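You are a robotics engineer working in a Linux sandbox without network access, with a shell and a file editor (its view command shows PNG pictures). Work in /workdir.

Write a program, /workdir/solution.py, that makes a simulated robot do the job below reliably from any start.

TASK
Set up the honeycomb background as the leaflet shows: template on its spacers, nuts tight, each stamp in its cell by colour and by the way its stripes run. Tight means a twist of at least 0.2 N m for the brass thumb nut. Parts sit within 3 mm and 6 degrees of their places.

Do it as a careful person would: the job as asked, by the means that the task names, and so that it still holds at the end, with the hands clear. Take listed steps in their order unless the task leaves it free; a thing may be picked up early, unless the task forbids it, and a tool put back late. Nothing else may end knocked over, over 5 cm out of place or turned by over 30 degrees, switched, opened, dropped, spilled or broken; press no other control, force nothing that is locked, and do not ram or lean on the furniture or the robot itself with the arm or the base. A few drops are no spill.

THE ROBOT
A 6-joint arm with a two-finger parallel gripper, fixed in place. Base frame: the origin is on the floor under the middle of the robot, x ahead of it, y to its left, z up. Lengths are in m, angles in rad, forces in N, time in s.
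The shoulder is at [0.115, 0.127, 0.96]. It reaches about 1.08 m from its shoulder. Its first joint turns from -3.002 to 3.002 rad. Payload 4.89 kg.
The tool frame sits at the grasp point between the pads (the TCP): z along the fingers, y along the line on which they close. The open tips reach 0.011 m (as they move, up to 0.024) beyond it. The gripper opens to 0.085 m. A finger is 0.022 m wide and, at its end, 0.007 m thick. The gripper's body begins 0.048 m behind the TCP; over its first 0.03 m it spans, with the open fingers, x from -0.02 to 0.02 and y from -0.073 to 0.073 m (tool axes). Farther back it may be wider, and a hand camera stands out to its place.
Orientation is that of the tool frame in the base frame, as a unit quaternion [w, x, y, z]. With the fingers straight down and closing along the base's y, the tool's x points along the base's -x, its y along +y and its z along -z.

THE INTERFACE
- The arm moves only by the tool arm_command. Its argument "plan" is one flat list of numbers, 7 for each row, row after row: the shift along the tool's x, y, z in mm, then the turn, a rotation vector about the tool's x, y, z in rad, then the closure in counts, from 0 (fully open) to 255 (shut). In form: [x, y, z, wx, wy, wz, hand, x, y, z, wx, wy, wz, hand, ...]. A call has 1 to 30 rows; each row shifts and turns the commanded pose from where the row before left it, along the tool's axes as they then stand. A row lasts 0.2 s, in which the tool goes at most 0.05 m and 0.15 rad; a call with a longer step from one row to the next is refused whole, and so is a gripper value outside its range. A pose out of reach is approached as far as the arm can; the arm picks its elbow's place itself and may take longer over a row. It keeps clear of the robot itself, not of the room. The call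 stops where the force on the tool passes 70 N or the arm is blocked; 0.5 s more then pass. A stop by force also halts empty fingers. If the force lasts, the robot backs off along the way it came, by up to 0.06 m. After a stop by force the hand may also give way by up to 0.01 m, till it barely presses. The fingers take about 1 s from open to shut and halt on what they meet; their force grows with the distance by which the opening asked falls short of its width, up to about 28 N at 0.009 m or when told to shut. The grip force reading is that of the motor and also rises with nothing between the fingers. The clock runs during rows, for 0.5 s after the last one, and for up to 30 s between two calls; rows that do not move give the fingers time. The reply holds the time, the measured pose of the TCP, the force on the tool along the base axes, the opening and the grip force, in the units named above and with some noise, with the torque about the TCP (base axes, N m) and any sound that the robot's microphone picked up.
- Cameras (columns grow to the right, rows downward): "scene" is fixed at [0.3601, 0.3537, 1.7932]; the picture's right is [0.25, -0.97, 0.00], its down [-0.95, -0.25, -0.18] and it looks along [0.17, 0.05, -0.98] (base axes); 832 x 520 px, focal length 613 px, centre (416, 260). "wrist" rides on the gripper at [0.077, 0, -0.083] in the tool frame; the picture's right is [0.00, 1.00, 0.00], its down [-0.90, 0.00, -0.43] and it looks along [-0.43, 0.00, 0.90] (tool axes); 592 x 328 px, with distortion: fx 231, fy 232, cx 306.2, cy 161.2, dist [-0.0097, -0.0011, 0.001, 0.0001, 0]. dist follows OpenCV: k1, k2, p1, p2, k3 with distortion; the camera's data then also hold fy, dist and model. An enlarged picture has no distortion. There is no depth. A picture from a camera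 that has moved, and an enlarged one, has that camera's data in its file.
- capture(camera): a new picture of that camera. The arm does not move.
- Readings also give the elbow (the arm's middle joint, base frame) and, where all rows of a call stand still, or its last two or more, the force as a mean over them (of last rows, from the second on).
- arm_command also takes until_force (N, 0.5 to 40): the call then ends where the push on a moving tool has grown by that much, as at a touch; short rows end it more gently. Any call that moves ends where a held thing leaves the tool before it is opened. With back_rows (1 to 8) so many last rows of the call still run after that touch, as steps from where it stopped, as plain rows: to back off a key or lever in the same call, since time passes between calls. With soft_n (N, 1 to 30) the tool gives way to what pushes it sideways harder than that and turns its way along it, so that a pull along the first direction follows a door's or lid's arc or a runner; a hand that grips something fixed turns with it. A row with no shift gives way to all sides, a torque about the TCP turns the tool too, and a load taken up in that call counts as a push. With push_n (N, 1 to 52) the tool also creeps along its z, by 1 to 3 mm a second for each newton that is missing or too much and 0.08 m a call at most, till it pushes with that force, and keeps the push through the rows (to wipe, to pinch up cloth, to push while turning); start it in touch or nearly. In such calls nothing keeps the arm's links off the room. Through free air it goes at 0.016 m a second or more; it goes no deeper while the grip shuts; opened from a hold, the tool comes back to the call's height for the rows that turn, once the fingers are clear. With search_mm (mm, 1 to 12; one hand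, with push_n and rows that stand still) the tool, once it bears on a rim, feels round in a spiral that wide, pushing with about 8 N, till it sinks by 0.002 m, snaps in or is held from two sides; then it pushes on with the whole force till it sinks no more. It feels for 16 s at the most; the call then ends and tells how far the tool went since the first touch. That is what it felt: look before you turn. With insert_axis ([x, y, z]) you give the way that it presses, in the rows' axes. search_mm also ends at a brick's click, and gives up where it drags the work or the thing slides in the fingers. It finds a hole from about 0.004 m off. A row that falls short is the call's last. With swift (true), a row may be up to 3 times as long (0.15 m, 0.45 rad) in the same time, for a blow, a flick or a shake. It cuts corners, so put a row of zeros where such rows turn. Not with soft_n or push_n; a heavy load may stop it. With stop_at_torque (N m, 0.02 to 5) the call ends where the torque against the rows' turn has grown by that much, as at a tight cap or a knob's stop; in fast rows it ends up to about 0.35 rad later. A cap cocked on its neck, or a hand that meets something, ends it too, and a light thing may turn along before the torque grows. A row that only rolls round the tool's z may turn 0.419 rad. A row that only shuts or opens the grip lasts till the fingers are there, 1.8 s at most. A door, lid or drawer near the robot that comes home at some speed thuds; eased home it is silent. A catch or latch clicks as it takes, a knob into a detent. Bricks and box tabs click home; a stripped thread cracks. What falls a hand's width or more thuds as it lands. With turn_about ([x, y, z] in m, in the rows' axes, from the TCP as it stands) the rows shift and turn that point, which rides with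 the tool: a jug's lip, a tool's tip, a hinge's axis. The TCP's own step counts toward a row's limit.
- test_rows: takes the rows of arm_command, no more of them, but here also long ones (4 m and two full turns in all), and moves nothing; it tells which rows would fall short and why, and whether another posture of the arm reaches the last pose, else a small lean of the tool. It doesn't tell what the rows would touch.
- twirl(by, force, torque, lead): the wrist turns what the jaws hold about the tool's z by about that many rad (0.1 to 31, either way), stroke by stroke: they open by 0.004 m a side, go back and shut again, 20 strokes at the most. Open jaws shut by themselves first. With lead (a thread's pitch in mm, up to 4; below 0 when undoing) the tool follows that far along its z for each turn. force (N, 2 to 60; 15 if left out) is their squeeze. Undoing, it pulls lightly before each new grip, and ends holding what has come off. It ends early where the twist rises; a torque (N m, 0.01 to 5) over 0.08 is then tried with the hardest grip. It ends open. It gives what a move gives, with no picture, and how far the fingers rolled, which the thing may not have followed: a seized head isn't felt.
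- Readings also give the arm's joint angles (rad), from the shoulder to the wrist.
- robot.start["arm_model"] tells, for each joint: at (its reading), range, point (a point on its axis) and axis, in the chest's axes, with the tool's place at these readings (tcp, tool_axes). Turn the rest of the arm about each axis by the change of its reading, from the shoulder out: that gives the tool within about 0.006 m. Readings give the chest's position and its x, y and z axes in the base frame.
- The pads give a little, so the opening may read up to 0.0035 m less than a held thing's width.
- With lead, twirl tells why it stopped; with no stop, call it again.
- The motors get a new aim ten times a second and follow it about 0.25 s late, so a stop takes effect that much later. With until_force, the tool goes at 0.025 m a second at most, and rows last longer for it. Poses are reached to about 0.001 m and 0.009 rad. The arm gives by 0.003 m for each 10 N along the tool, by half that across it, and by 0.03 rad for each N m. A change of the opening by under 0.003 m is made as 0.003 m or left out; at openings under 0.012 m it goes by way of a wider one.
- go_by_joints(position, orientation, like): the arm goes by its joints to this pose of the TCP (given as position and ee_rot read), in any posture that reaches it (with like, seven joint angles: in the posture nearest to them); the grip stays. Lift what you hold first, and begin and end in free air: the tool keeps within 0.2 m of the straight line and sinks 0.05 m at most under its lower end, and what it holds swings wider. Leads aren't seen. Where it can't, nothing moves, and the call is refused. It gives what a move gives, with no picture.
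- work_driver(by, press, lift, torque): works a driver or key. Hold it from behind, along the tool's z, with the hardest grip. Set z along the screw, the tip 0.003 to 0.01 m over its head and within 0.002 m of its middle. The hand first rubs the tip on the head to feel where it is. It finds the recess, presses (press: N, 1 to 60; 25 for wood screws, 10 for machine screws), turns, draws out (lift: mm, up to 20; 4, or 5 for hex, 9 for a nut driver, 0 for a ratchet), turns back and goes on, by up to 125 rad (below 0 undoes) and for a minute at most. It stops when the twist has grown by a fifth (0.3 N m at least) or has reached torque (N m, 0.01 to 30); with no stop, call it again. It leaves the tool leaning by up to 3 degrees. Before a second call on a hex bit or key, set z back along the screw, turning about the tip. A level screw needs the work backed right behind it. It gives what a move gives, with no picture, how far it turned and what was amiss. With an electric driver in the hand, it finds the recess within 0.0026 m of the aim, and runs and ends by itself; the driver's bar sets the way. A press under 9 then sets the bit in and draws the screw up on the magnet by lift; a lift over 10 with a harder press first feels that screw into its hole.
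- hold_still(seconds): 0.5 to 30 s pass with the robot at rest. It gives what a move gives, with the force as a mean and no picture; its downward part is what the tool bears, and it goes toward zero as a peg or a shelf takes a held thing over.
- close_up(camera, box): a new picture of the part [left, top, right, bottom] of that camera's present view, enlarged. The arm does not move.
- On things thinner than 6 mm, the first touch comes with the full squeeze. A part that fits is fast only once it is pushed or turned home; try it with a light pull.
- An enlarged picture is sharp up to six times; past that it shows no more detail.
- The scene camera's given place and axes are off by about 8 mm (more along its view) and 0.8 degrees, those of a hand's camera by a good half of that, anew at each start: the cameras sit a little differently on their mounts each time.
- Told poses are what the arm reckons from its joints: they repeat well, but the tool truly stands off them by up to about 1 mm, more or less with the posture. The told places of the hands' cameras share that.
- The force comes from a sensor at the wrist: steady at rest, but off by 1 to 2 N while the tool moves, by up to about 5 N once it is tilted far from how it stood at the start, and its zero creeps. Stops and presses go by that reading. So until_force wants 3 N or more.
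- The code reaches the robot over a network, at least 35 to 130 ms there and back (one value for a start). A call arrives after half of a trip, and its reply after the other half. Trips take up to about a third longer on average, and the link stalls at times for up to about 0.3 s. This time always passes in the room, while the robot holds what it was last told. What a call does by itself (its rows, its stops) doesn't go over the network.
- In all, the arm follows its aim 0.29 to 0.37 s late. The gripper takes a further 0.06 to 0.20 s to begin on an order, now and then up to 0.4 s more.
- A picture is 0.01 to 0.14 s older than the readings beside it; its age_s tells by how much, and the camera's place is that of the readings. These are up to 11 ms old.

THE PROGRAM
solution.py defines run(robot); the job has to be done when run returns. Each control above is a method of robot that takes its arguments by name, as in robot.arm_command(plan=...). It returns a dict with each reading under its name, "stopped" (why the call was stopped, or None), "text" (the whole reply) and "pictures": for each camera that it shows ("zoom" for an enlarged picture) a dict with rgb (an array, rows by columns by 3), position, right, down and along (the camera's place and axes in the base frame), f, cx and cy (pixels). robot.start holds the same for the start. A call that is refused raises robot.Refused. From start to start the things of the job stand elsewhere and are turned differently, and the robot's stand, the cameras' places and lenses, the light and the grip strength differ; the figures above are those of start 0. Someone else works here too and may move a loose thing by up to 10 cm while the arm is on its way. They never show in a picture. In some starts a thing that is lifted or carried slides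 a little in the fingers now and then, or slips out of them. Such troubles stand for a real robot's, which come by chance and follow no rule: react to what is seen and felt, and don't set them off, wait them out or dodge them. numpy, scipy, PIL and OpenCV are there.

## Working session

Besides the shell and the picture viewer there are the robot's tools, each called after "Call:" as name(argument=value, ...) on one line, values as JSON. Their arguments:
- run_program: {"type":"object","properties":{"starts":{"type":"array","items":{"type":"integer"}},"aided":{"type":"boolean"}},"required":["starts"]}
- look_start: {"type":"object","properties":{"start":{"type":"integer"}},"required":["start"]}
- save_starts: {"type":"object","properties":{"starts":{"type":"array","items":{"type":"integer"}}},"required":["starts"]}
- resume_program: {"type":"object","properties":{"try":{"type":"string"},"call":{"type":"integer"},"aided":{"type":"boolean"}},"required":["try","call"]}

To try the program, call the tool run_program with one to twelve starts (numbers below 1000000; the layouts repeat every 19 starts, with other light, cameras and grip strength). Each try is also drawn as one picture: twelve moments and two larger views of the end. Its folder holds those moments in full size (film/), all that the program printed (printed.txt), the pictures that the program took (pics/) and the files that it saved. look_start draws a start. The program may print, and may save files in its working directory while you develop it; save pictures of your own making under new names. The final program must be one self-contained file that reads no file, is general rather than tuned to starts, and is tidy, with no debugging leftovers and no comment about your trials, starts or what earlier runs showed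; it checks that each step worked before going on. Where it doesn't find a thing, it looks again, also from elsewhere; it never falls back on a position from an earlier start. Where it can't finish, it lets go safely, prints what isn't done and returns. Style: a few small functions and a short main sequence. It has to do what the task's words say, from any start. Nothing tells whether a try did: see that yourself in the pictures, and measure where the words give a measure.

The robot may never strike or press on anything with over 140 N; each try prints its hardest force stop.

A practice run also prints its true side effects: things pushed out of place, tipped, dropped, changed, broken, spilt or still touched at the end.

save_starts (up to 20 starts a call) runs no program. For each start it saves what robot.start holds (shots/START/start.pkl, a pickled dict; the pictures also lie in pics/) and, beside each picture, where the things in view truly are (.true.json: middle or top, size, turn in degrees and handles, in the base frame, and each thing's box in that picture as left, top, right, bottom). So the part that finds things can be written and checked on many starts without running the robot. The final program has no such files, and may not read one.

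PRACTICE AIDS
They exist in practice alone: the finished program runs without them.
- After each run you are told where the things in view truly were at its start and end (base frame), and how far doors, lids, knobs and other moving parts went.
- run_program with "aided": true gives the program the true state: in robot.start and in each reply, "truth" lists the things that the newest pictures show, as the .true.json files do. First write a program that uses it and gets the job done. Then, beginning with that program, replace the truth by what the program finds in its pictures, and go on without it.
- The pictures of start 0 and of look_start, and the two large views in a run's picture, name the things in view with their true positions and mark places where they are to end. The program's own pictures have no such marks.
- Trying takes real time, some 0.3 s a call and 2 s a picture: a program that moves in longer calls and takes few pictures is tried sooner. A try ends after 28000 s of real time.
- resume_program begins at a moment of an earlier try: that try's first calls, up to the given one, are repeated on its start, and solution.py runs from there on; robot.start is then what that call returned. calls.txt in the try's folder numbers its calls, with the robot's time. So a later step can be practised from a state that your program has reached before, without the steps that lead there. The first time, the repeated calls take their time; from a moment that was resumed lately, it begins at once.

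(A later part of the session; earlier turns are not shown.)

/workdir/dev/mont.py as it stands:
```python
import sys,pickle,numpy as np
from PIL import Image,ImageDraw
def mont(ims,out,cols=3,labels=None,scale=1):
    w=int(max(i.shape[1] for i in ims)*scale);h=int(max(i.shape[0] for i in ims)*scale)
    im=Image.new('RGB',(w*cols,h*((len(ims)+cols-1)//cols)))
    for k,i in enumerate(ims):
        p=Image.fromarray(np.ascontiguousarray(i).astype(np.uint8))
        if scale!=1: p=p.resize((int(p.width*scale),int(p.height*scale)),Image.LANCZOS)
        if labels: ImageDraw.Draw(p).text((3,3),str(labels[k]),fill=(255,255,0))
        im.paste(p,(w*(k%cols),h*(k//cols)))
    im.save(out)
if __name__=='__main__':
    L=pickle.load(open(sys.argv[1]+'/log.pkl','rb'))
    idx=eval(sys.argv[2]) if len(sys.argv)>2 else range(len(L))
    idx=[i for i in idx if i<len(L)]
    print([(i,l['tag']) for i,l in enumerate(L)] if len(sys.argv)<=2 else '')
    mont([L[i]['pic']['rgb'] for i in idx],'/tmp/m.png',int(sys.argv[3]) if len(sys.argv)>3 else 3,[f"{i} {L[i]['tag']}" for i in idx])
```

```bash
cd /workdir; cat dev/shim.py; cat dev/notwirl.py dev/drops.py; cat dev/summ.py dev/win.sh dev/show.py dev/t_insp2.py
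```

```text
# ---- dev shim
import pickle, time, traceback
np.set_printoptions(precision=1, suppress=True, linewidth=200)
REC = []
_f = None
ARM = [None]
def log(*a):
    global _f
    if _f is None: _f = open('log.txt', 'w')
    print(f"[{ARM[0].reply['clock']:6.1f}]" if ARM[0] else '', *a, file=_f, flush=True)
def six(T): return np.r_[T[:3, 3], turn_of(T)] * 1000
def things(r, name=''): return [t for t in r.get('truth', []) if name in t['name']]
_View_init = View.__init__
def _vi(self, picture, pose, blocks=()):
    _View_init(self, picture, pose, blocks); self.raw = picture
View.__init__ = _vi
def pack(v): return dict(pic={k: x for k, x in v.raw.items() if k != 'rgb'}, png=cv2.imencode('.png', v.raw['rgb'])[1], pose=v.pose.copy(), blocks=v.blocks)
_ainit = Arm.__init__
def _ai(self, robot):
    ARM[0] = self; _ainit(self, robot)
Arm.__init__ = _ai
_send = Arm.send
def send(self, rows, **o):
    before = self.origin @ self.pose; ok = _send(self, rows, **o); r = self.reply
    REC.append(dict(tag='send', rows=np.array(rows, float), o=o, before=before, after=self.origin @ self.pose, stopped=r['stopped'], text=r['text'] if not ok else '', who=traceback.extract_stack()[-3].name, clock=r['clock']))
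    extra = [l for l in r['text'].split('\n') if not l.startswith(('clock','position','ee_rot','contact_f','wrist_t','grip_w','finger_f','joint','elbow','chest','truth','mean f'))]
    if not ok or extra or 'search_mm' in o: log('     send', len(rows), {k: v for k, v in o.items() if k != 'insert_axis'}, 'at', self.pose[:3, 3] * 1000, six(inv(DOWN) @ self.pose)[3:].round(), 'F', r['contact_force'], 'w', r['grip_width'], (r['stopped'] or '')[:70], [e[:150] for e in extra if not e.startswith('stopped')])
    return ok
Arm.send = send
_look = Arm.look
NL = [0]; TRUTH = [None]
def look(self, *a, **k):
    v = _look(self, *a, **k); v.n = NL[0]; NL[0] += 1
    REC.append(dict(tag='look', n=v.n, view=pack(v), who=traceback.extract_stack()[-2].name, clock=self.reply['clock'], tool=self.pose, opening=self.opening, truth=TRUTH[0])); return v
Arm.look = look
def wrap(name, show, before=None):
    f = globals()[name]
    def g(*a, **k):
        if before: log(name, '>', before(*a, **k))
        try: r = f(*a, **k)
        except Missed:
            log('  MISSED in', name, 'line', traceback.extract_tb(sys.exc_info()[2])[-1].lineno, 'w', ARM[0].opening); raise
        if show: log('  ' + name, show(r, *a, **k))
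        return r
    globals()[name] = g
import sys
_fit = fit
def fit(views, shape, pose, *a):
    r = _fit(views, shape, pose, *a); who = sys._getframe(1).f_code.co_name
    if who != 'best_pose':
        log('   fit', who, [v.n for v in views], round(r[1], 2), 'off', six(inv(pose) @ r[0]), 'at', r[0][:3, 3] * 1000); REC.append(dict(tag='fit', who=who, ns=[v.n for v in views], shape=shape.name, start=pose, pose=r[0], share=r[1]))
    return r
def _bp(r, views, shape, start, ground, tumbled):
    REC.append(dict(tag='fit', who='best', ns=[v.n for v in views], shape=shape.name, start=start, pose=r[0], share=r[1]))
    return f"{[v.n for v in views]} {r[1]:.2f} at {r[0][:3, 3] * 1000} tilt {np.degrees(tilt_of(r[0])):.1f}" + ('' if tumbled else f" off {six(inv(start) @ r[0])}")
wrap('best_pose', _bp)
wrap('calibrate', lambda r, v: f"{six(r[0])} {six(r[1])} {r[2]:.2f}")
wrap('read_leaflet', lambda r, a: [(c, round(np.degrees(h))) for c, h in r])
wrap('survey', lambda r, arm, shape, colour, x, spin: f"{r[0].n} x {x} spin {spin} " + ' '.join(f'{d:.1f}@({a*1000:.0f},{b*1000:.0f})' for d, a, b, c in r[1][:4]))
wrap('inspect', lambda r, *a: r is not None)
def _ra(r, arm, views, shape, pose):
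    REC.append(dict(tag='relief', ns=[v.n for v in views], relief=np.int8(r.clip(-.1,.12)*1000), pose=pose, shape=shape.name)); return ''
_rel = relief_around
def relief_around(*a):
    r = _rel(*a); _ra(r, *a); return r
wrap('plan_grasp', lambda r, *a: f"tool {r[0][:3, 3] * 1000} {six(inv(DOWN) @ r[0])[3:].round()} held {r[1][:3, 3] * 1000} lean {np.degrees(tilt_of(DOWN @ r[1])):.0f}")
wrap('pick', lambda r, arm, shape, tool, held: f"w {arm.opening} err {six(inv(tool) @ arm.pose)}")
wrap('lower', lambda r, arm, shape, seat: f"{r} foot {(arm.pose @ arm.held)[:3, 3] * 1000 - seat[:3, 3] * 1000}")
wrap('seated', lambda r, *a: r is not None)
for _n in ('carry', 'measure_grip', 'insert', 'tighten'): wrap(_n, None)
wrap('set_down', lambda r, arm, *a: f"near {arm.near * 1000}", lambda *a: '')
wrap('install', None, lambda arm, shape, colour, seat: f"===== {colour} {shape.name} {seat[:3, 3] * 1000}")
class Spy:
    def __init__(self, robot): self._r = robot
    def __getattr__(self, k): return getattr(self._r, k)
    def close_up(self, **k):
        r = self._r.close_up(**k); TRUTH[0] = r.get('truth'); return r
    def twirl(self, **k):
        r = self._r.twirl(**k); log('     twirl', k, r['stopped'], r['contact_force'], r['wrist_torque'], r['position'], r['grip_width'], [l[:200] for l in r['text'].split('\n') if 'roll' in l or 'sound' in l]); return r
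_run = run
def run(robot):
    try: _run(Spy(robot))
    except Exception: log(traceback.format_exc()); raise
    finally:
        a = ARM[0]; log('end')
        REC.append(dict(tag='state', origin=a.origin, camera_error=a.camera_error, mount=a.mount, things=things(robot.start)))
        pickle.dump(REC, open('rec.pkl', 'wb'))
_install = install
def install(arm, shape, colour, seat):
    DROPS[0] = 0
    return _install(arm, shape, colour, raised(seat, .008) if shape is NUT else seat)
DROPS = [0]
_send2 = Arm.send
RNG = [None]; ENDED = []
def send2(self, rows, **o):
    if self.reply['clock'] > 1900 and not ENDED: ENDED.append(1); raise Unfinished('dev time limit')
    if RNG[0] is None: RNG[0] = np.random.default_rng(int(self.robot.start['pictures']['scene']['rgb'].sum()))
    if self.closure == 255 and DROPS[0] < 1 and any(f.name == 'carry' for f in traceback.extract_stack()):
        p = self.pose
        for k, row in enumerate(rows[:-1]):
            p = p @ frame(np.array(row[:3]) / 1000, row[3:])
            over = (abs(p[:2, 3]) < (.13, .09)).all()
            if RNG[0].random() < (H_OVER if over else H_ELSE):
                DROPS[0] += 1
                wide = int((.0852 - self.opening - .012) / .0003335)
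                rr = (list(rows) + [[0] * 6] * 4)[:max(k - 2, 0) + 4][:30]
                plan = [float(v) for i, row in enumerate(rr) for v in (*row, 255 if i < k - 2 else wide)]
                self.reply = self.robot.arm_command(plan=plan)
                log('  DROP at', p[:3, 3] * 1000)
                self.reply = self.robot.arm_command(plan=[0, 0, -15, 0, 0, 0, wide, 0, 0, 0, 0, 0, 0, wide])
                self.reply = self.robot.arm_command(plan=[0, 0, 0, 0, 0, 0, 255])
                return False
    return _send2(self, rows, **o)
Arm.send = send2
H_OVER, H_ELSE = .045, .01
import sys,re,glob,collections
# per run: the installs that took long, with counts of the events
for d in sorted(glob.glob(f'/workdir/runs/{sys.argv[1]}*')):
    t=open(d+'/log.txt').read(); parts=re.split(r'(?=\[ *[\d.]+\] install >)',t)[1:]; out=[]
    end=float(re.findall(r'\[ *([\d.]+)\]',t)[-1]); T=[float(re.match(r'\[ *([\d.]+)',p)[1]) for p in parts]+[end]
    lim=float(sys.argv[2]) if len(sys.argv)>2 else 100
    for i,p in enumerate(parts):
        dur=T[i+1]-T[i]; name=re.search(r'===== (\w+ \w+)',p)[1]
        if dur>lim+(200 if 'twirl' in p else 0):
            ev={k:len(re.findall(v,p)) for k,v in dict(drop='DROP',slip='MISSED in carry',pg='MISSED in plan',pick='MISSED in pick',grip='MISSED in measure',noinsp='inspect False',surv='survey',setd='set_down >',low='lower False',unseat='seated False').items()}
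            ev['slip']-=ev['drop']
            out.append(f"   {T[i]:.0f}+{dur:.0f} {name}: "+' '.join(f'{k}{v}' for k,v in ev.items() if v))
    print(d.split('/')[-1],f'end {end:.0f} drops',t.count('DROP'),'slips',t.count('MISSED in carry')-t.count('DROP'),'parts',len(parts)); print('\n'.join(out)) if out else 0
#!/bin/bash
# log window: run t0 t1 [exclude-regex]
awk -v a=$2 -v b=$3 '{s=$0; gsub(/^\[ */,"",s); t=s+0; if (t>=a && t<=b) print}' /workdir/runs/$1/log.txt | grep -v "   inspect True\|MISSED in insert\|set_down >\|${4:-zzzz}" | sed -e 's/  */ /g; s/\[ /[/g; s/stopped in row/row/; s/the force on the tool changed.*//; s/best_pose/bp/; s/plan_grasp/pg/' | cut -c1-${5:-135}
exec(open('/workdir/dev/off.py').read())
R=load(sys.argv[1]); L={r['n']:r for r in R if r['tag']=='look'}; ims=[];lab=[]
F={}
for r in R:
    if r['tag']=='fit':
        for n in r['ns']: F[n]=r
k=float(sys.argv[4]) if len(sys.argv)>4 else 1
for n in eval(sys.argv[2]):
    v=unpack(L[n]['view']); im=v.raw
    if n in F and len(sys.argv)<=5: im=overlay(v,SH[F[n]['shape']],F[n]['pose'],1)
    ims.append(im); lab.append(f"{n} {L[n]['who']} {L[n]['clock']}"+(f" {F[n]['share']:.2f}" if n in F else ''))
mont(ims,'/tmp/m.png',int(sys.argv[3]) if len(sys.argv)>3 else 2,lab,k)
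exec(open('/workdir/dev/off.py').read())
import time
def arm_at(R,view):
    arm=fake(R[-1]['origin'])
    for b in view.blocks[2+len(arm.blocks):]:
        inside=(FIELD@b[:-2,:3].T+b[:-2,3]<.001).all(-1); arm.relief[inside]=np.maximum(arm.relief[inside],-b[-2,3]+.0015); arm.blocks.append(b)
    return arm
if __name__=='__main__':
  R=load('runs/'+sys.argv[1]); L={r['n']:r for r in R if r['tag']=='look'}
  colour,S=sys.argv[2],SH[sys.argv[3]]; ims=[]
  for n in eval(sys.argv[4]):
    if L[n]['who']=='survey':
        v=unpack(L[n]['view']); arm=arm_at(R,v); arm.near=np.array(eval(sys.argv[5]))/1000; arm.surveys={}; arm.open_to=arm.point_at=lambda *a,**k:0; arm.look=lambda:v
        print(n,' '.join(f'{d:.1f}@({a*1000:.0f},{b*1000:.0f})' for d,a,b,c in survey(arm,S,colour,round(L[n]['tool'][0,3],2),0)[1][:6])); continue
    views=[unpack(L[k]['view']) for k in (n,n+1)]; arm=arm_at(R,views[0])
    spot=apply(L[n]['tool'],(0,0,.11))
    t=time.time(); p=inspect(arm,views,S,colour,spot); print(n,round(time.time()-t), None if p is None else (p[:3,3]*1000, round(np.degrees(tilt_of(p))), round(fit(views,S,p)[1],2)))
    if p is not None:
        ims+=[overlay(v,S,p,1.5,130) for v in views]
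        try: tool,held=plan_grasp(arm,S,p,arm.relief,0); print('   ',tool[:3,3]*1000, round(np.degrees(lean_of(tool))), tool[2,1].round(2), held[:3,3]*1000, round(np.degrees(tilt_of(DOWN@held))))
        except Missed: print('    no grasp')
  if ims: mont(ims,'/tmp/m.png',4,['']*len(ims),1)
```

View /workdir/start0/pics/000_scene.png

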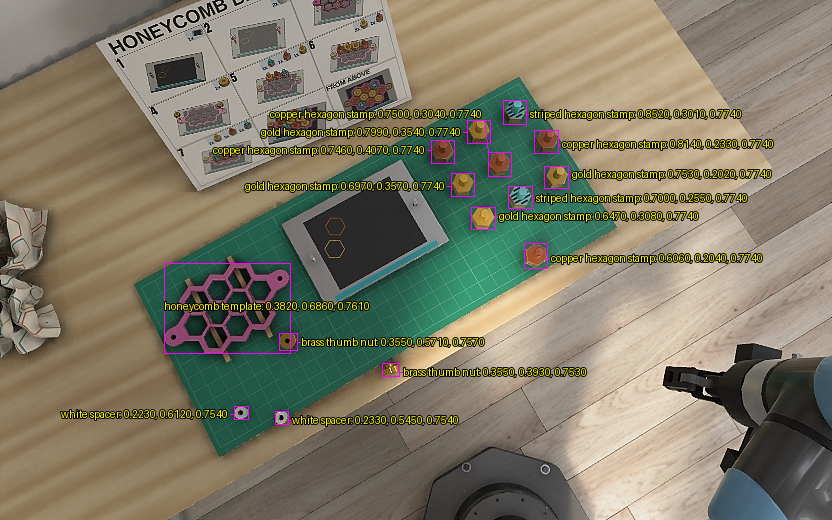

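```bash
cd /workdir; cat src/*.py > solution.py; bash dev/win.sh 024_start236 140 560 "fit \|send" 120 | cut -c1-120 | head -120
```

```text
[144.2] seated True
[144.2] install > ===== white spacer [100. 0. 0.]
[148.0] survey 30 x -0.14 spin 0 1.1@(-126,-60) 1.2@(-115,3) 1.9@(-123,41) 2.4@(-121,-83)
[150.9] survey 31 x -0.28 spin 0 1.1@(-118,3) 1.1@(-127,-37) 1.2@(-126,-79) 1.6@(-69,-88)
[153.5] survey 32 x -0.38 spin 0 4.9@(-530,136)
[157.5] survey 33 x 0 spin 0 1.2@(-89,-76) 1.7@(-109,-9) 2.0@(-124,43) 2.2@(-127,-40)
[160.3] survey 34 x 0.14 spin 0 2.4@(-99,-33) 2.8@(388,-150) 3.3@(388,-84) 3.4@(1,-72)
[163.2] survey 35 x 0.28 spin 0 3.0@(344,57) 3.4@(255,-117) 3.4@(56,-85) 3.6@(334,61)
[165.8] survey 36 x 0.38 spin 0 2.7@(337,57) 3.1@(349,62) 3.6@(250,-117) 4.1@(267,-85)
[170.4] survey 37 x -0.14 spin 0 1.0@(-117,-11) 1.6@(-124,36) 1.8@(-88,-90) 1.9@(-126,-58)
[174.4] bp [38, 39] 0.46 at [-132.8 -20.4 18.5] tilt 76.7
[174.4] inspect False
[189.6] bp [40, 41] 0.46 at [-134.6 32.4 12.6] tilt 72.8
[189.6] inspect False
[206.4] bp [42, 43] 0.34 at [-98.3 -92.8 -0.2] tilt 107.9
[206.4] inspect False
[220.9] survey 44 x -0.28 spin 0 0.9@(-121,-4) 1.1@(-25,-71) 1.5@(-11,-85) 2.1@(-128,-51)
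[225.4] bp [45, 46] 0.46 at [-133.4 -19.2 17.6] tilt 75.9
[225.4] inspect False
[240.1] bp [47, 48] 0.24 at [-37.3 -79.8 5. ] tilt 81.0
[240.1] inspect False
[256.7] bp [49, 50] 0.42 at [-12.8 -95.5 -3.9] tilt 54.3
[256.7] inspect False
[273.1] survey 51 x -0.38 spin 0 1.5@(-128,-11) 1.7@(-115,-88) 1.8@(-128,-55) 2.1@(-110,-65)
[277.7] bp [52, 53] 0.43 at [-135.2 -18.4 13.5] tilt 71.4
[277.7] inspect False
[294.4] bp [54, 55] 0.32 at [-112.2 -97.3 -0.7] tilt 54.5
[294.4] inspect False
[311.6] bp [56, 57] 0.37 at [-124.1 -41.3 6.7] tilt 113.8
[311.6] inspect False
[325.4] survey 58 x 0 spin 0 1.4@(-74,-75) 1.6@(-109,-8) 2.2@(-98,-31) 2.4@(-96,-75)
[331.2] bp [59, 60] 0.26 at [-80.9 -69.6 9.9] tilt 91.0
[331.2] inspect False
[347.2] bp [61, 62] 0.36 at [-102. -4. 8.6] tilt 4.2
[347.2] inspect False
[359.9] survey 63 x 0.14 spin 0 1.3@(16,-86) 1.7@(-98,-90) 2.4@(-99,-33) 2.4@(-44,-34)
[364.9] bp [64, 65] 0.42 at [21.4 -103.4 16.7] tilt 51.3
[364.9] inspect False
[381.5] bp [66, 67] 0.34 at [-105.1 -101.6 13.6] tilt 102.6
[381.5] inspect False
[397.7] survey 68 x 0.28 spin 0 1.4@(11,-88) 2.3@(-82,-5) 2.7@(-116,28) 2.8@(-72,-30)
[402.6] bp [69, 70] 0.38 at [8.7 -97.1 6.7] tilt 52.0
[402.6] inspect False
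[418.1] survey 71 x 0.38 spin 0 1.7@(71,-89) 2.3@(-91,-21) 2.4@(91,-39) 2.5@(89,37)
[423.3] bp [72, 73] 0.35 at [79.5 -90.9 1.9] tilt 78.7
[423.3] inspect False
[438.1] survey 74 x -0.14 spin 0.5 2.6@(-73,-85) 2.8@(-104,-31) 2.8@(-110,68) 4.4@(-91,29)
[441.2] survey 75 x -0.28 spin 0.5 2.9@(-107,21) 3.6@(-535,123) 3.6@(-137,-211) 3.7@(-93,-54)
[443.8] survey 76 x -0.38 spin 0.5 4.0@(-545,123) 5.8@(-595,122) 7.4@(-636,128)
[447.8] survey 77 x 0 spin 0.5 2.1@(-104,-71) 2.4@(-101,-31) 2.4@(16,116) 2.5@(17,124)
[450.6] survey 78 x 0.14 spin 0.5 1.3@(392,-146) 2.7@(389,-84) 3.0@(349,56) 3.0@(-95,25)
[456.3] bp [79, 80] 0.25 at [380.6 -159.8 -5.5] tilt 60.4
[456.3] inspect False
[471.5] survey 81 x 0.28 spin 0.5 2.7@(343,56) 3.0@(354,62) 3.6@(254,-117) 4.1@(112,-74)
[474.1] survey 82 x 0.38 spin 0.5 2.7@(337,56) 2.9@(266,-86) 3.0@(348,62) 3.6@(248,-117)
[478.7] survey 83 x -0.14 spin -0.5 2.2@(-97,26) 4.2@(-62,-60) 4.4@(-117,19) 4.7@(95,29)
[483.0] bp [84, 85] 0.30 at [-96.5 -3.9 16.3] tilt 96.2
[483.0] inspect False
[496.7] survey 86 x -0.28 spin -0.5 3.0@(-107,22) 3.4@(-535,121) 3.5@(-104,-48) 4.5@(-74,71)
[502.0] bp [87, 88] 0.38 at [-114.3 6.1 20.7] tilt 102.7
[502.0] inspect False
[517.4] survey 89 x -0.38 spin -0.5 3.6@(-192,-43) 4.0@(-543,122) 5.7@(-592,121) 6.9@(-637,128)
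[521.4] survey 90 x 0 spin -0.5 2.3@(-102,-73) 2.6@(-102,-29) 3.1@(-50,-86) 3.4@(-23,-85)
[525.7] bp [91, 92] 0.80 at [-98.9 -65.4 -0. ] tilt 0.6
[525.7] pg tool [-98.9 -65.6 25.4] [1. -10. 130.] held [0. 0. 25.4] lean 0
[536.2] pick w 0.0185 err [0.2 -0.5 0.6 7. -4.4 1.4]
[544.0] bp [94] 0.81 at [99.9 0.1 45.2] tilt 0.7 off [-0.3 0.4 0. -10.3 -3.7 233.3]
[548.6] lower True foot [0. -0.4 -0.5]
[555.7] seated True
[555.7] install > ===== pink template [0. 0. 10.]
[560.0] survey 97 x -0.14 spin 0 0.3@(-263,-2)
```

```bash
cd /workdir; bash dev/win.sh 024_start242 620 910 "zzzz" 130 | head -90
```

```text
[625.4] fit seated [115, 116] 0.69 off [-0.8 0.4 -0.1 -5.5 0.5 -10.7] at [39.1 34.4 -0.1]
[625.4] seated True
[625.4] install > ===== copper stamp [-60.2 0.3 0. ]
[629.2] survey 117 x 0 spin 0 0.7@(223,-224) 1.4@(253,-13)
[633.6] bp [118, 119] 0.70 at [219.9 -216.6 -13.9] tilt 21.1
[633.6] pg tool [220. -234.9 36.9] [-1. -281. -8.] held [-3.5 0. 53.8] lean 5
[636.9] fit pick [120] 0.81 off [-0.1 -0.3 0. -4.1 2.3 -6. ] at [219.7 -216.4 -13.7]
[643.0] pick w 0.0147 err [-0.6 -0.3 -0.3 -5.4 2.7 -0.7]
[651.9] bp [121] 0.51 at [-51.8 6.3 41.8] tilt 32.7 off [-8.9 -6.3 9.3 -347.5 454.7 -2.4]
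[651.9] bp [121] 0.49 at [-68.7 -6.7 45.3] tilt 7.3 off [-0.2 1.2 10.9 -139.4 176.3 -16.8]
[651.9] bp [121] 0.59 at [-29.8 39.2 -0.1] tilt 33.0 off [-7.9 -23.5 -44.5 -329.5 -130.4 -277.4]
[651.9] bp [121] 0.40 at [-71.6 -6.1 49.5] tilt 1.9 off [-3.7 -4. 14.4 -422.9 584.2 59.7]
[651.9] bp [121] 0.61 at [-41.4 12.3 45.4] tilt 35.2 off [-0.6 0.8 4.6 52.4 -66.5 117.6]
[662.5] DROP at [-142.5 -79.6 63. ]
[664.9] MISSED in carry line 806 w 0.0
[664.9] MISSED in set_down line 806 w 0.0
[672.1] survey 122 x -0.14 spin 0 0.6@(-204,-47)
[674.9] survey 123 x -0.28 spin 0 0.6@(-208,-46)
[678.2] survey 124 x 0 spin 0 0.5@(-200,-49) 1.6@(253,-13) 3.0@(-208,-11)
[681.0] survey 125 x -0.14 spin 0 0.6@(-204,-47)
[684.8] bp [126, 127] 0.55 at [-201.2 -12.8 7.2] tilt 90.1
[684.8] pg tool [-206.2 -57.4 20.3] [20. -350. 110.] held [-37.6 0. 27.6] lean 70
[707.8] fit pick [128] 0.45 off [0.8 0.3 -0.5 4.5 2.2 26.5] at [-200.9 -12.3 6.4]
[712.9] send 12 {'until_force': 6} at [-205.3 -57.8 23.5] [15. -351. 118.] F [0.1, -0.2, 1.4] w 0.0267 row 12: 
[712.9] MISSED in pick line 786 w 0.0267
[718.9] survey 129 x -0.14 spin 0 0.5@(-204,-47)
[722.9] bp [130, 131] 0.51 at [-201.1 -12.6 6.2] tilt 89.6
[722.9] pg tool [-206.2 -57. 19.7] [20. -342. 113.] held [-37.6 0. 27.6] lean 70
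[743.4] fit pick [132] 0.48 off [-0.2 0.2 -0.3 1.5 11.5 5. ] at [-200.9 -12.4 6.4]
[748.1] send 11 {'until_force': 6} at [-206.3 -58.4 23.6] [15. -340. 112.] F [0.3, -0.5, 0.8] w 0.0276 row 11: 
[748.1] MISSED in pick line 786 w 0.0276
[753.8] survey 133 x -0.14 spin 0 0.5@(-204,-47)
[757.8] bp [134, 135] 0.55 at [-201. -12.6 6.5] tilt 89.6
[757.8] pg tool [-206.2 -58.1 19.4] [24. -429. 112.] held [-36.3 0. 30.9] lean 65
[781.5] fit pick [136] 0.38 off [-0.1 0.3 -0.4 -8.9 -2.9 3.7] at [-201.1 -12.2 6.1]
[786.3] send 11 {'until_force': 6} at [-206.9 -58.8 23.9] [29. -422. 112.] F [1.1, -0.6, 1.2] w 0.0267 row 11: 
[786.3] MISSED in pick line 786 w 0.0267
[792.5] survey 137 x -0.14 spin 0 0.5@(-204,-47)
[796.3] bp [138, 139] 0.51 at [-201.2 -12.5 6.3] tilt 89.8
[796.3] pg tool [-206.3 -56.9 19.6] [20. -345. 113.] held [-37.6 0. 27.6] lean 70
[813.8] fit pick [140] 0.47 off [-0.2 0.2 -0.1 1.4 8.7 13. ] at [-200.9 -12.4 6.6]
[818.7] send 12 {'until_force': 6} at [-206. -57. 23.6] [18. -348. 115.] F [-0.1, 0.2, 0.8] w 0.0273 row 12: 
[818.7] MISSED in pick line 786 w 0.0273
[824.2] survey 141 x -0.14 spin 0 0.5@(-204,-47)
[828.1] bp [142, 143] 0.55 at [-200.9 -12.6 6.6] tilt 89.7
[828.1] pg tool [-205.8 -55.9 20.4] [15. -256. 113.] held [-38.6 0. 24.3] lean 75
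[852.1] fit pick [144] 0.46 off [0.1 -0.3 -0.2 8.7 3.1 4.8] at [-200.9 -12.4 6.3]
[856.9] send 11 {'until_force': 6} at [-206.2 -56.2 23.3] [14. -255. 117.] F [-0.5, 0.1, 1.8] w 0.0276 row 11: 
[858.3] pick w 0.0147 err [-0.4 0.4 -3.3 0.9 -0.4 3.7]
[865.9] send 5 {'until_force': 4} at [-170.4 -110.6 41.2] [-390. 997. 679.] F [-0.5, -2.3, 1.2] w 0.0147 row 5: 
[868.8] set_down near [-172. -112. 0.]
[873.8] survey 145 x -0.14 spin 0 0.1@(-173,-115)
[877.6] bp [146, 147] 0.80 at [-173.4 -113.9 -10.8] tilt 0.4
[877.6] pg tool [-173.3 -114.3 43.2] [1. -8. -849.] held [-0. 0. 54.] lean 0
[882.3] fit pick [148] 0.89 off [-0.1 0.1 -0.2 0.5 -4.7 0.5] at [-173.3 -113.9 -11. ]
[888.5] pick w 0.0147 err [-0.3 -0.6 -0.7 4.9 -1.6 -1.8]
[895.9] bp [149] 0.89 at [-60.8 -0.4 30.5] tilt 0.6 off [0.8 0.6 -1. 0.4 -10.9 1.4]
[900.1] lower True foot [-0.1 0. 0. ]
[907.0] fit seated [150, 151] 0.63 off [-0.3 0.6 0.2 23.2 10.1 -1.2] at [-60.5 0.9 0.2]
[907.0] seated True
[907.0] install > ===== gold stamp [-20.2 0.3 0. ]
```

```bash
cd /workdir; cat dev/off.py dev/t_plat.py dev/t_marg.py dev/ed.py; OMP_NUM_THREADS=1 python dev/t_plat.py 'runs/02[024]*' 2>&1 | tail -40
```

```text
import sys,pickle,glob,types,importlib.util
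sys.path.insert(0,'/workdir/dev')
from mont import mont
exec(''.join(open(f).read() for f in sorted(glob.glob('/workdir/src/*.py'))))
np.set_printoptions(precision=2,suppress=True,linewidth=170)
def six(T): return np.r_[T[:3, 3], turn_of(T)] * 1000
def rgb(p): return cv2.imdecode(p['png'],1)
def unpack(p):
    v=View(dict(p['pic'],rgb=rgb(p)),p['pose'],[fixblock(b) for b in p['blocks']]); v.raw=rgb(p); return v
def load(d): return pickle.load(open(d+'/rec.pkl','rb'))
def proj(v,P):
    s=apply(inv(v.pose),P); return s[...,:2]/s[...,2:]*v.focal+v.centre
def draw(v,shape,T,crop=None):
    im=v.raw.copy(); P,N,d,c=match(v,shape,T,.0006)
    for u,dd,cc in zip(proj(v,apply(T,P)),d,c):
        good=cc*np.exp(-(dd/.0004)**2)>.5
        cv2.circle(im,tuple(np.round(u*16).astype(int).tolist()),16,(0,0,255) if good else (255,0,0),-1,cv2.LINE_AA,4)
    if crop: im=im[:,296-crop:296+crop]
    return im

def fixblock(b):
    return np.vstack([b,-b[2]-(0,0,0,.12)]) if len(b)==5 else b
KIND={'honeycomb template':('pink',TEMPLATE),'white spacer':('white',SPACER),'brass thumb nut':('gold',NUT),'gold hexagon stamp':('gold',STAMP),'copper hexagon stamp':('copper',STAMP),'striped hexagon stamp':('teal',STAMP)}

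def fake(origin=np.eye(4)):
    a=Arm.__new__(Arm); a.origin=origin; a.relief=TABLE_HEIGHT + 4 * np.maximum(FIELD[..., 1] - .14, 0); a.blocks=[]; a.near=np.zeros(3)
    a.note(rectangle(BOARD) + BOARD_MIDDLE[:2], BOARD_MIDDLE[2]); a.note(rectangle(PLATFORM), 0)
    for x in STUDS: a.note(ring(12, .0045, (x, 0)), STUD_HEIGHT + .001)
    return a
FAKE=fake()
SH={s.name:s for s in (SPACER,NUT,STAMP,TEMPLATE)}
def overlay(v,S,T,k=2,half=None):
    im=cv2.resize(v.raw,None,fx=k,fy=k,interpolation=cv2.INTER_CUBIC); P,N,dd,cc=match(v,S,T,.0006)
    for u,a,b in zip(proj(v,apply(T,P)),dd,cc): cv2.circle(im,tuple(((u+.5)*k).astype(int).tolist()),1,(0,0,255) if b*np.exp(-(a/.0004)**2)>.5 else (255,0,0),-1)
    if half:
        c=(proj(v,apply(T,(0,0,S.heart)))*k).astype(int); im=np.pad(im,((2000,2000),(2000,2000),(0,0)))[2000+c[1]-half:2000+c[1]+half,2000+c[0]-half:2000+c[0]+half]
    return im
exec(open('/workdir/dev/off.py').read())
# where the platform was seen to move
for d in sorted(glob.glob(sys.argv[1])):
    R=load(d); O=inv(R[-1]['origin']); last=None; out=[]
    for r in R:
        if r['tag']=='look' and r['truth']:
            for t in r['truth']:
                if 'platform' in t['name']:
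                    now=np.r_[apply(O,t['centre'])[:2]*1000,t['yaw']]
                    if last is not None and (abs(now-last)>(1.5,1.5,.7)).any(): out.append(f"{r['n']}@{r['clock']:.0f}:{(now-last).round(0)}"); last=now
                    if last is None: last=now
    print(d[5:],' '.join(out))
exec(open('/workdir/dev/off.py').read())
import collections
S=collections.defaultdict(list)
for d in sorted(glob.glob(sys.argv[1])):
    if not glob.glob(d+'/rec.pkl'): continue
    R=load(d)
    for r in R:
        if r['tag']=='fit' and len(r['ns'])==2: S[r['who'],r['shape']].append((round(float(r['share']),2),d.split('start')[1],r['ns'][0]))
for k,v in S.items():
    v=sorted(x for x in v if x[0]>.36); print(k,len(v),v[:7],'median',v[len(v)//2][0])
def sub(path, old, new):
    s=open('/workdir/'+path).read(); assert s.count(old)==1,(path,old,s.count(old)); open('/workdir/'+path,'w').write(s.replace(old,new))
020_start190 
020_start191 
020_start194 
020_start196 
020_start198 
020_start199 
020_start201 
020_start202 
020_start203 
020_start204 
020_start206 
020_start208 
022_start209 
022_start210 
022_start211 
022_start212 
022_start213 
022_start214 
022_start216 
022_start219 
022_start220 
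022_start222 
022_start224 
022_start226 
024_start228 57@247:[-4.  8. -4.] 85@425:[  7. -20.  -9.]
024_start229 
024_start231 
024_start234 
024_start235 
024_start236 
024_start237 
024_start240 
024_start241 
024_start242 
024_start244 
024_start246 
```

```bash
cd /workdir; for d in runs/012_* runs/02[024]_*; do grep -B2 "MISSED in pick" $d/log.txt | grep "fit pick" | awk -v d=$d '{print d, $0}' | sed 's/  */ /g' | cut -c6-140; done; cat runs/022_start209/printed.txt | head -20
```

```text
020_start190 [ 305.6] fit pick [65] 0.14 off [ -0.9 0.7 5.8 -96.9 -117.5 -3.8] at [-202.2 -101.3 -4.2]
020_start190 [1022.6] fit pick [193] 0.22 off [ 0. -1.1 0.8 -22.2 -17.2 -1.9] at [ 157.9 -144.2 6.4]
020_start190 [1050.3] fit pick [198] 0.24 off [ -0.4 -0.2 1. 8.1 -22.2 8.3] at [ 157.8 -144.2 6.7]
020_start190 [1107.9] fit pick [206] 0.2 off [ 0.3 0.1 0.9 6.5 -17.1 1.9] at [ 157.7 -144.4 6.6]
020_start190 [1163.2] fit pick [214] 0.21 off [ 1. -0.1 1.1 4.6 -26.1 0.9] at [ 157.8 -144.5 6.4]
020_start190 [1201.2] fit pick [219] 0.17 off [ 0.6 -0.3 1.1 7.8 -19.4 -6.7] at [ 158. -144.4 6.5]
020_start190 [1228.1] fit pick [224] 0.29 off [ 0.5 -0.5 0.7 6.3 -4.4 1.1] at [ 158.3 -144.2 6.4]
020_start190 [1251.1] fit pick [229] 0.32 off [ 0.5 -0.3 0.7 7.1 -4. 3.7] at [ 158.3 -144.5 6.4]
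020_start190 [1283.4] fit pick [234] 0.28 off [ 0.1 0.2 1. 20. 17.9 5.1] at [ 157.7 -144.4 6.6]
020_start190 [1306.7] fit pick [239] 0.18 off [ -0.6 -0.2 0.9 -18.3 1.8 -5.6] at [ 158.1 -144.3 6.8]
020_start191 [ 517.3] fit pick [89] 0.12 off [ 1.1 0.5 -7. 172. 53.1 14. ] at [ 100.9 -123.1 12.4]
020_start191 [ 625.3] fit pick [103] 0.62 off [ 3.7 1.1 6.7 -3.3 43. 31.5] at [ 6.5 -128.6 -1.4]
020_start191 [1037.6] fit pick [155] 0.63 off [ 4. 0.9 6.5 -2.3 46. 61.9] at [ 6.7 -128.6 -1.3]
020_start194 [ 807.9] fit pick [164] 0.32 off [0. 0.3 0.1 1.1 9.3 8.2] at [ 71.2 -129.1 6.4]
020_start194 [ 838.1] fit pick [171] 0.33 off [ 0.7 0.1 -0.3 2.2 11.6 4.2] at [ 71. -128.9 6.1]
020_start194 [ 859.1] fit pick [176] 0.32 off [-0.3 -0. 0.1 1.3 8.9 6.4] at [ 71. -128.8 6.4]
020_start194 [ 880.7] fit pick [181] 0.33 off [ 0.1 -0. 0. 1.2 10.5 6.6] at [ 70.9 -129.1 6.5]
020_start196 [ 951.6] fit pick [183] 0.35 off [ 0.8 -0.3 0.4 4.1 -13.5 -11.9] at [ 127.2 -123.4 6.2]
020_start196 [ 993.9] fit pick [191] 0.34 off [-0.1 -0.2 0. 6.8 0.2 1.9] at [ 127.4 -123. 6. ]
020_start196 [1032.4] fit pick [199] 0.35 off [ 0.2 -0.4 0.3 4.6 -8.4 -5.1] at [ 127.3 -122.9 6.1]
020_start196 [1066.7] fit pick [207] 0.28 off [ 0.3 -0.3 0.1 5.2 -14.9 -4.7] at [ 127.5 -122.9 6. ]
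020_start196 [1103.0] fit pick [215] 0.31 off [ 0.6 -0. 0.3 5.1 -18.4 -0.7] at [ 127.1 -123.1 6. ]
020_start196 [1135.5] fit pick [223] 0.33 off [ 1.1 -0.4 0. 3.5 -36.5 -1.7] at [ 127.3 -123.2 5.7]
020_start196 [1169.3] fit pick [231] 0.32 off [ 0.7 -0.7 0.2 3.2 -14.3 -6.9] at [ 127.4 -122.8 6.1]
020_start198 [1111.4] fit pick [186] 0.29 off [-0.1 0.2 0.2 14.9 22. 18.3] at [250.8 -39.3 6.5]
020_start198 [1149.3] fit pick [191] 0.32 off [-0.5 0.2 0.4 14.9 19.3 19.7] at [250.5 -39.3 6.7]
020_start201 [ 140.3] fit pick [32] 0.97 off [ 0.1 0.1 -0.5 -2.9 2. 34.2] at [-194.4 -129.6 -10.4]
020_start202 [ 327.5] fit pick [74] 0.17 off [ -3.1 -7.9 -13.2 -78.5 -34.4 74.2] at [185.2 -72.5 -24.2]
020_start203 [ 756.4] fit pick [139] 0.12 off [-0.1 0.1 0.5 -9.8 1.9 -4. ] at [-109.9 -67.6 29. ]
020_start203 [ 774.0] fit pick [143] 0.11 off [-0.1 -0.1 0.3 12.6 -0.2 -8.4] at [-109.7 -67.4 28.9]
020_start203 [ 798.6] fit pick [147] 0.11 off [ 0.2 -0.1 0. 10.7 4.8 -1.4] at [-109.9 -67.4 28.9]
020_start203 [ 848.7] fit pick [154] 0.12 off [ 0.2 -0.1 0.2 2.2 6.1 -4.7] at [-109.8 -67.4 28.7]
020_start203 [ 965.4] fit pick [167] 0.13 off [ -0.4 0.4 0.6 14.4 -2.2 -10.4] at [-109.8 -67.3 28.7]
020_start203 [1020.3] fit pick [174] 0.11 off [ 0.4 -0. 0.2 -0.1 0.4 -1.9] at [-109.7 -67.7 28.8]
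020_start203 [1073.6] fit pick [181] 0.11 off [ 0.1 0.6 0.2 13.2 -1.7 -4.5] at [-110.1 -67.1 28.9]
020_start204 [ 521.0] fit pick [104] 0.13 off [ 5.5 2.8 -3. 152.1 -152.8 191.3] at [259.2 57.3 -13.8]
020_start204 [ 714.1] fit pick [141] 0.41 off [ 0.2 -0.1 -0.5 4.3 14.1 -8.6] at [ -24.6 -113.4 5.6]
020_start204 [ 770.7] fit pick [151] 0.39 off [-0.5 0. 0.9 3.8 11.6 18.1] at [ -22.1 -117.9 6.5]
020_start204 [ 989.9] fit pick [180] 0.15 off [ 0.2 0.1 -0.3 5.4 23.5 -3.5] at [-49.9 -97.6 13.1]
020_start204 [1035.6] fit pick [190] 0.16 off [ 0. 0.2 -0.2 6.3 24.5 0.2] at [-49.8 -97.6 12.9]
020_start204 [1075.8] fit pick [200] 0.28 off [ 0.1 0. -0. 17.5 -15.4 -1.9] at [-50.2 -97.4 12.9]
020_start204 [1114.0] fit pick [210] 0.29 off [-0. 0.3 -0.3 6.8 26. -3.1] at [-49.9 -97.5 12.7]
020_start204 [1152.5] fit pick [220] 0.29 off [-0.3 0.3 -0.3 6.3 24.1 4.2] at [-49.9 -97.6 12.9]
020_start204 [1193.9] fit pick [230] 0.29 off [-0.5 0.2 -0. 7.1 24.4 11.3] at [-49.9 -97.5 12.8]
020_start204 [1232.0] fit pick [240] 0.29 off [ 0.1 0.1 0.1 5.3 23. -9. ] at [-50.1 -97.5 12.9]
020_start204 [1273.2] fit pick [250] 0.29 off [-0.1 0.1 -0.4 6.3 23.6 -6.1] at [-49.8 -97.5 13. ]
022_start209 [ 821.3] fit pick [86] 0.12 off [ 3.4 1.8 -5.6 55.5 -206.5 -78. ] at [361.3 -18.9 -16.5]
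022_start211 [ 479.9] fit pick [58] 0.62 off [ 1.5 3.7 -1.3 -20.7 2. -100.3] at [-168.5 -88.9 -2. ]
022_start211 [ 497.6] fit pick [62] 0.63 off [ 4.4 0.3 -1.2 -3.6 21.4 -47.6] at [-168.6 -89. -2.1]
022_start212 [ 67.4] fit pick [20] 0.97 off [-0.2 0.1 -0. -3.2 1.5 33.1] at [-344.8 -164. -10.1]
022_start216 [ 75.5] fit pick [21] 0.15 off [ 7.5 4.9 24.3 -184.6 47.2 -57.3] at [-290.8 -203.1 13.2]
022_start220 [ 622.3] fit pick [60] 0.17 off [ 5.1 -0.7 -11.4 107.5 -63.8 72.1] at [184.8 -79.1 -22.6]
022_start222 [ 120.2] fit pick [26] 0.96 off [ 0.2 0. 0.2 -2.3 2.1 29.3] at [-334.6 -162.2 -10.7]
022_start224 [ 766.0] fit pick [79] 0.17 off [ 9. 7. 13.3 62.9 -188.1 -110.8] at [257.8 -18.7 2.6]
022_start226 [ 39.2] fit pick [15] 0.55 off [ -2.1 -5.2 -4.2 -350.1 180. 11.8] at [-284.8 -210. -15.4]
022_start226 [ 53.8] fit pick [19] 0.81 off [ -1.1 -3.2 -2.4 -244.5 82.6 -8.7] at [-285.8 -213. -14.9]
024_start228 [ 269.8] fit pick [60] 0.12 off [-3.5 -0.3 5.4 16.1 51.6 -0.8] at [-104.8 14.7 30.3]
024_start228 [ 297.2] fit pick [64] 0.18 off [ 5.3 0.4 2.9 36.4 -278.7 20.6] at [-103.9 14.3 27. ]
024_start228 [ 861.0] fit pick [157] 0.71 off [-0.9 0. 0.1 0.2 44.5 0.1] at [106.8 -1.9 -0. ]
024_start228 [ 906.7] fit pick [165] 0.84 off [ 0.3 -0.5 1.4 -14.1 -29.7 50.8] at [106.8 -2.4 1.4]
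024_start228 [ 950.9] fit pick [173] 0.69 off [-0.3 -0.1 0.4 30.6 13.3 -0.2] at [106.5 -1.9 0.5]
024_start236 [ 927.3] fit pick [168] 0.24 off [ 4.6 -2.6 -5.1 -37.9 -124.7 -121.3] at [ 262.5 -100.2 -16. ]
024_start242 [ 707.8] fit pick [128] 0.45 off [ 0.8 0.3 -0.5 4.5 2.2 26.5] at [-200.9 -12.3 6.4]
024_start242 [ 743.4] fit pick [132] 0.48 off [-0.2 0.2 -0.3 1.5 11.5 5. ] at [-200.9 -12.4 6.4]
024_start242 [ 781.5] fit pick [136] 0.38 off [-0.1 0.3 -0.4 -8.9 -2.9 3.7] at [-201.1 -12.2 6.1]
024_start242 [ 813.8] fit pick [140] 0.47 off [-0.2 0.2 -0.1 1.4 8.7 13. ] at [-200.9 -12.4 6.6]
024_start244 [ 80.4] fit pick [23] 0.97 off [ 0.1 -0.4 1. -5.2 8. -24.1] at [-385.3 -142.4 -10.6]
024_start246 [ 419.3] fit pick [91] 0.19 off [ 1.9 -2.7 -2.9 7. 15.6 -34.2] at [ 223.3 -157. -13.6]
```

```bash
cd /workdir; bash dev/win.sh 022_start212 62 100 zzz 150; echo; bash dev/win.sh 022_start222 115 150 zzz 150; echo;  bash dev/win.sh 024_start244 76 110 zzz 150; echo; bash dev/win.sh 022_start226 25 110 zzz 150
```

```text
[62.8] send 21 {} at [-379.7 -177.8 116.3] [974. 616. -1691.] F [-0.3, -0.4, -1.1] w 0.0851 ['out of reach, approached as far as the arm can: row 6 (r
[62.8] survey 17 x -0.38 spin 0 0.2@(-343,-163) 0.3@(-282,-142) 3.8@(-152,23)
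[64.0] send 17 {} at [-378. -178.6 116.8] [961. 607. -1664.] F [0.2, 0.0, -1.3] w 0.0851 ['out of reach, approached as far as the arm can: row 1 (row 
[65.0] send 19 {} at [-374.4 -180.1 116.3] [927. 583. -1616.] F [0.0, 0.7, -0.7] w 0.0851 ['out of reach, approached as far as the arm can: row 1 (row
[65.0] bp [18, 19] 0.96 at [-345. -164.1 -10.1] tilt 0.1
[65.0] pg tool [-345. -164. 15.2] [0. 2. -29.] held [-0. -0. 25.3] lean 0
[67.4] send 18 {} at [-371.6 -180.7 115.4] [895. 547. -1561.] F [0.2, -0.4, -0.9] w 0.0851 ['out of reach, approached as far as the arm can: row 1 (ro
[67.4] fit pick [20] 0.97 off [-0.2 0.1 -0. -3.2 1.5 33.1] at [-344.8 -164. -10.1]
[70.3] send 22 {'until_force': 6} at [-368.6 -180.7 110.6] [852. 517. -1493.] F [-0.8, 0.4, -1.0] w 0.0315 ['out of reach, approached as far as the ar
[70.3] MISSED in pick line 785 w 0.0315
[71.2] send 4 {} at [-370.3 -182.1 113.1] [850. 516. -1494.] F [0.9, 0.1, -1.1] w 0.0315 ['out of reach, approached as far as the arm can: row 1 (row 
[73.8] send 14 {} at [-369.8 -181.4 114.6] [842. 502. -1475.] F [0.2, -0.2, -1.4] w 0.0847 ['out of reach, approached as far as the arm can: row 1 (ro
[73.8] survey 21 x -0.38 spin 0 0.1@(-344,-164) 0.3@(-283,-142) 1.7@(-129,-0) 2.4@(-67,13)
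[74.8] send 15 {} at [-368.2 -182.8 114.1] [822. 478. -1414.] F [0.3, -0.2, -1.8] w 0.0847 ['out of reach, approached as far as the arm can: row 1 (ro
[79.0] bp [22, 23] 0.69 at [-344.6 -163.7 -10.6] tilt 0.7
[79.0] pg tool [-344.8 -163.9 14.7] [9. -7. 219.] held [0. 0. 25.3] lean 0
[83.3] fit pick [24] 0.97 off [0.1 0.1 0.2 -0.2 5.3 21.8] at [-344.4 -163.7 -10.4]
[89.5] pick w 0.0192 err [-0.9 0.6 0.7 -1.3 6. -4.6]
[97.9] bp [25] 0.79 at [-100. 0.4 42.5] tilt 0.4 off [-0.3 -0.3 -0.3 6.8 3.2 153.5]

[115.6] bp [24, 25] 0.97 at [-334.6 -162. -10.8] tilt 0.6
[115.6] pg tool [-334.6 -162.2 14.5] [-0. -10. -16.] held [0. 0. 25.3] lean 0
[120.2] fit pick [26] 0.96 off [0.2 0. 0.2 -2.3 2.1 29.3] at [-334.6 -162.2 -10.7]
[126.7] MISSED in pick line 788 w 0.0
[134.2] survey 27 x -0.38 spin 0 0.5@(-354,-71) 2.4@(-128,-73) 2.6@(-119,-92) 3.1@(-128,-6)
[139.3] bp [28, 29] 0.96 at [-353.6 -72.1 -11.1] tilt 0.4
[139.3] pg tool [-353.5 -72.3 14.4] [-2. -7. -57.] held [0. -0. 25.5] lean 0
[143.8] fit pick [30] 0.97 off [0.2 0.2 0.2 -3.5 4.9 -27.7] at [-353.6 -72.4 -10.9]

[76.3] bp [21, 22] 0.75 at [-385. -142.1 -11.5] tilt 0.6
[76.3] pg tool [-385.3 -142.2 14.3] [10. -5. 74.] held [0. 0. 25.8] lean 0
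[80.4] fit pick [23] 0.97 off [0.1 -0.4 1. -5.2 8. -24.1] at [-385.3 -142.4 -10.6]
[87.0] MISSED in pick line 790 w 0.0
[94.4] survey 24 x -0.38 spin 0 0.3@(-291,-136) 3.3@(-121,-146)
[99.5] bp [25, 26] 0.93 at [-292.2 -136.7 -10.6] tilt 0.5
[99.5] pg tool [-292.4 -136.9 14.7] [6. -8. 208.] held [0. 0. 25.3] lean 0
[103.8] fit pick [27] 0.97 off [0.3 0. -0.2 -5.3 1.8 25.7] at [-292.2 -137. -10.7]

[26.9] survey 11 x 0 spin 0 2.9@(103,-20) 3.6@(7,-77) 4.7@(-112,70) 5.3@(24,71)
[29.6] survey 12 x -0.14 spin 0 0.5@(-288,-221) 1.0@(-386,-200) 2.4@(-98,-22) 2.8@(89,20)
[35.1] bp [13, 14] 0.93 at [-285.7 -216.9 -14.7] tilt 31.1
[35.1] pg tool [-286. -228.4 8.7] [7. -456. 29.] held [-0.1 -0. 26. ] lean 5
[39.2] fit pick [15] 0.55 off [-2.1 -5.2 -4.2 -350.1 180. 11.8] at [-284.8 -210. -15.4]
[39.2] MISSED in pick line 781 w 0.0853
[44.3] survey 16 x -0.28 spin 0 0.1@(-286,-221) 0.4@(-382,-200) 3.9@(-105,-23) 4.5@(-78,-77)
[49.6] bp [17, 18] 0.96 at [-285.9 -217.2 -14.6] tilt 31.2
[49.6] pg tool [-286.2 -227.1 8.7] [5. -370. 27.] held [-0.8 -0. 25.4] lean 10
[53.8] fit pick [19] 0.81 off [-1.1 -3.2 -2.4 -244.5 82.6 -8.7] at [-285.8 -213. -14.9]
[53.8] MISSED in pick line 781 w 0.0853
[58.7] survey 20 x -0.28 spin 0 0.1@(-286,-222) 0.4@(-382,-200) 3.1@(-128,5) 3.3@(18,-68)
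[63.8] bp [21, 22] 0.89 at [-285.8 -216.8 -15. ] tilt 31.2
[63.8] pg tool [-286.1 -228.4 8.6] [6. -457. 27.] held [0.1 0. 26.3] lean 5
[68.1] fit pick [23] 0.95 off [-0.2 -0.1 0.7 1.4 -12.4 -4. ] at [-285.7 -217.4 -14.5]
[74.3] pick w 0.0192 err [0.5 0.2 0.2 3.6 0.8 -1.6]
[82.2] bp [24] 0.75 at [-100.3 1. 42.6] tilt 0.2 off [0.8 0.1 -0.2 2.3 -2.1 251.1]
[86.8] lower True foot [0.4 -0. -0.1]
[93.6] fit seated [25, 26] 0.61 off [0.6 -0.1 -0.5 12.9 2.6 -18.2] at [-99.4 -0.1 -0.5]
[93.6] seated True
[93.6] install > ===== white spacer [100. 0. 0.]
[97.7] survey 27 x -0.28 spin 0 0.4@(-382,-200) 2.0@(-117,-1) 3.6@(55,-84) 3.7@(-52,-71)
[103.1] bp [28, 29] 0.91 at [-380. -200.2 -10.7] tilt 0.5
[103.1] pg tool [-380.2 -200.3 14.6] [6. -6. -60.] held [0. -0. 25.3] lean 0
[107.5] fit pick [30] 0.95 off [0.5 -0.1 0.6 -4.3 5.2 -11.1] at [-380. -200.6 -10.1]
```

```bash
cd /workdir; bash dev/win.sh 022_start212 20 63 zzz 330; grep -c "out of reach" runs/02[024]*/log.txt | grep -v ":0"
```

```text
[21.7] calibrate [2.1 1.3 -5.8 -4.8 -4.6 -9.9] [2.9 1.1 7.8 0. 0. 8.9] 0.99
[23.9] read_leaflet [('gold', -60), ('copper', 60), ('teal', 60), ('copper', 0), ('gold', 0), ('gold', -60), ('copper', -60), ('teal', 0), ('copper', -60), ('gold', -60)]
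[23.9] install > ===== white spacer [-100. 0. 0.]
[27.2] survey 12 x 0 spin 0 2.5@(-104,-77) 2.5@(2,-72) 2.7@(248,-226) 2.8@(93,-79)
[30.0] survey 13 x -0.14 spin 0 0.7@(-332,-225) 0.7@(-286,-142) 2.9@(93,15) 3.1@(7,118)
[35.8] bp [14, 15] 0.84 at [-330. -219.1 -10.7] tilt 90.5
[35.8] pg tool [-328.4 -231.2 9. ] [-23. -358. -130.] held [-4.5 0. 22.6] lean 70
[41.4] fit pick [16] 0.84 off [-0.2 0.2 0.4 10. -2.8 4.1] at [-329.7 -219.5 -10.5]
[47.7] pick w 0.0184 err [0.5 -0.4 0. 1. 2.2 1.1]
[56.4] send 5 {'until_force': 4} at [-358.2 -169.6 10.8] [1037. 666. -1787.] F [0.5, 0.1, 0.2] w 0.0184 row 5: 
[59.2] set_down near [-342. -162. 0.]
[62.8] send 21 {} at [-379.7 -177.8 116.3] [974. 616. -1691.] F [-0.3, -0.4, -1.1] w 0.0851 ['out of reach, approached as far as the arm can: row 6 (row 6: joint 3 at its end (1 is at the shoulder); short by 0.007 m and 0.105 rad)']
[62.8] survey 17 x -0.38 spin 0 0.2@(-343,-163) 0.3@(-282,-142) 3.8@(-152,23)
runs/020_start191/log.txt:1
runs/020_start202/log.txt:1
runs/020_start203/log.txt:1
runs/020_start208/log.txt:3
runs/022_start212/log.txt:8
runs/024_start237/log.txt:1
runs/024_start242/log.txt:1
```

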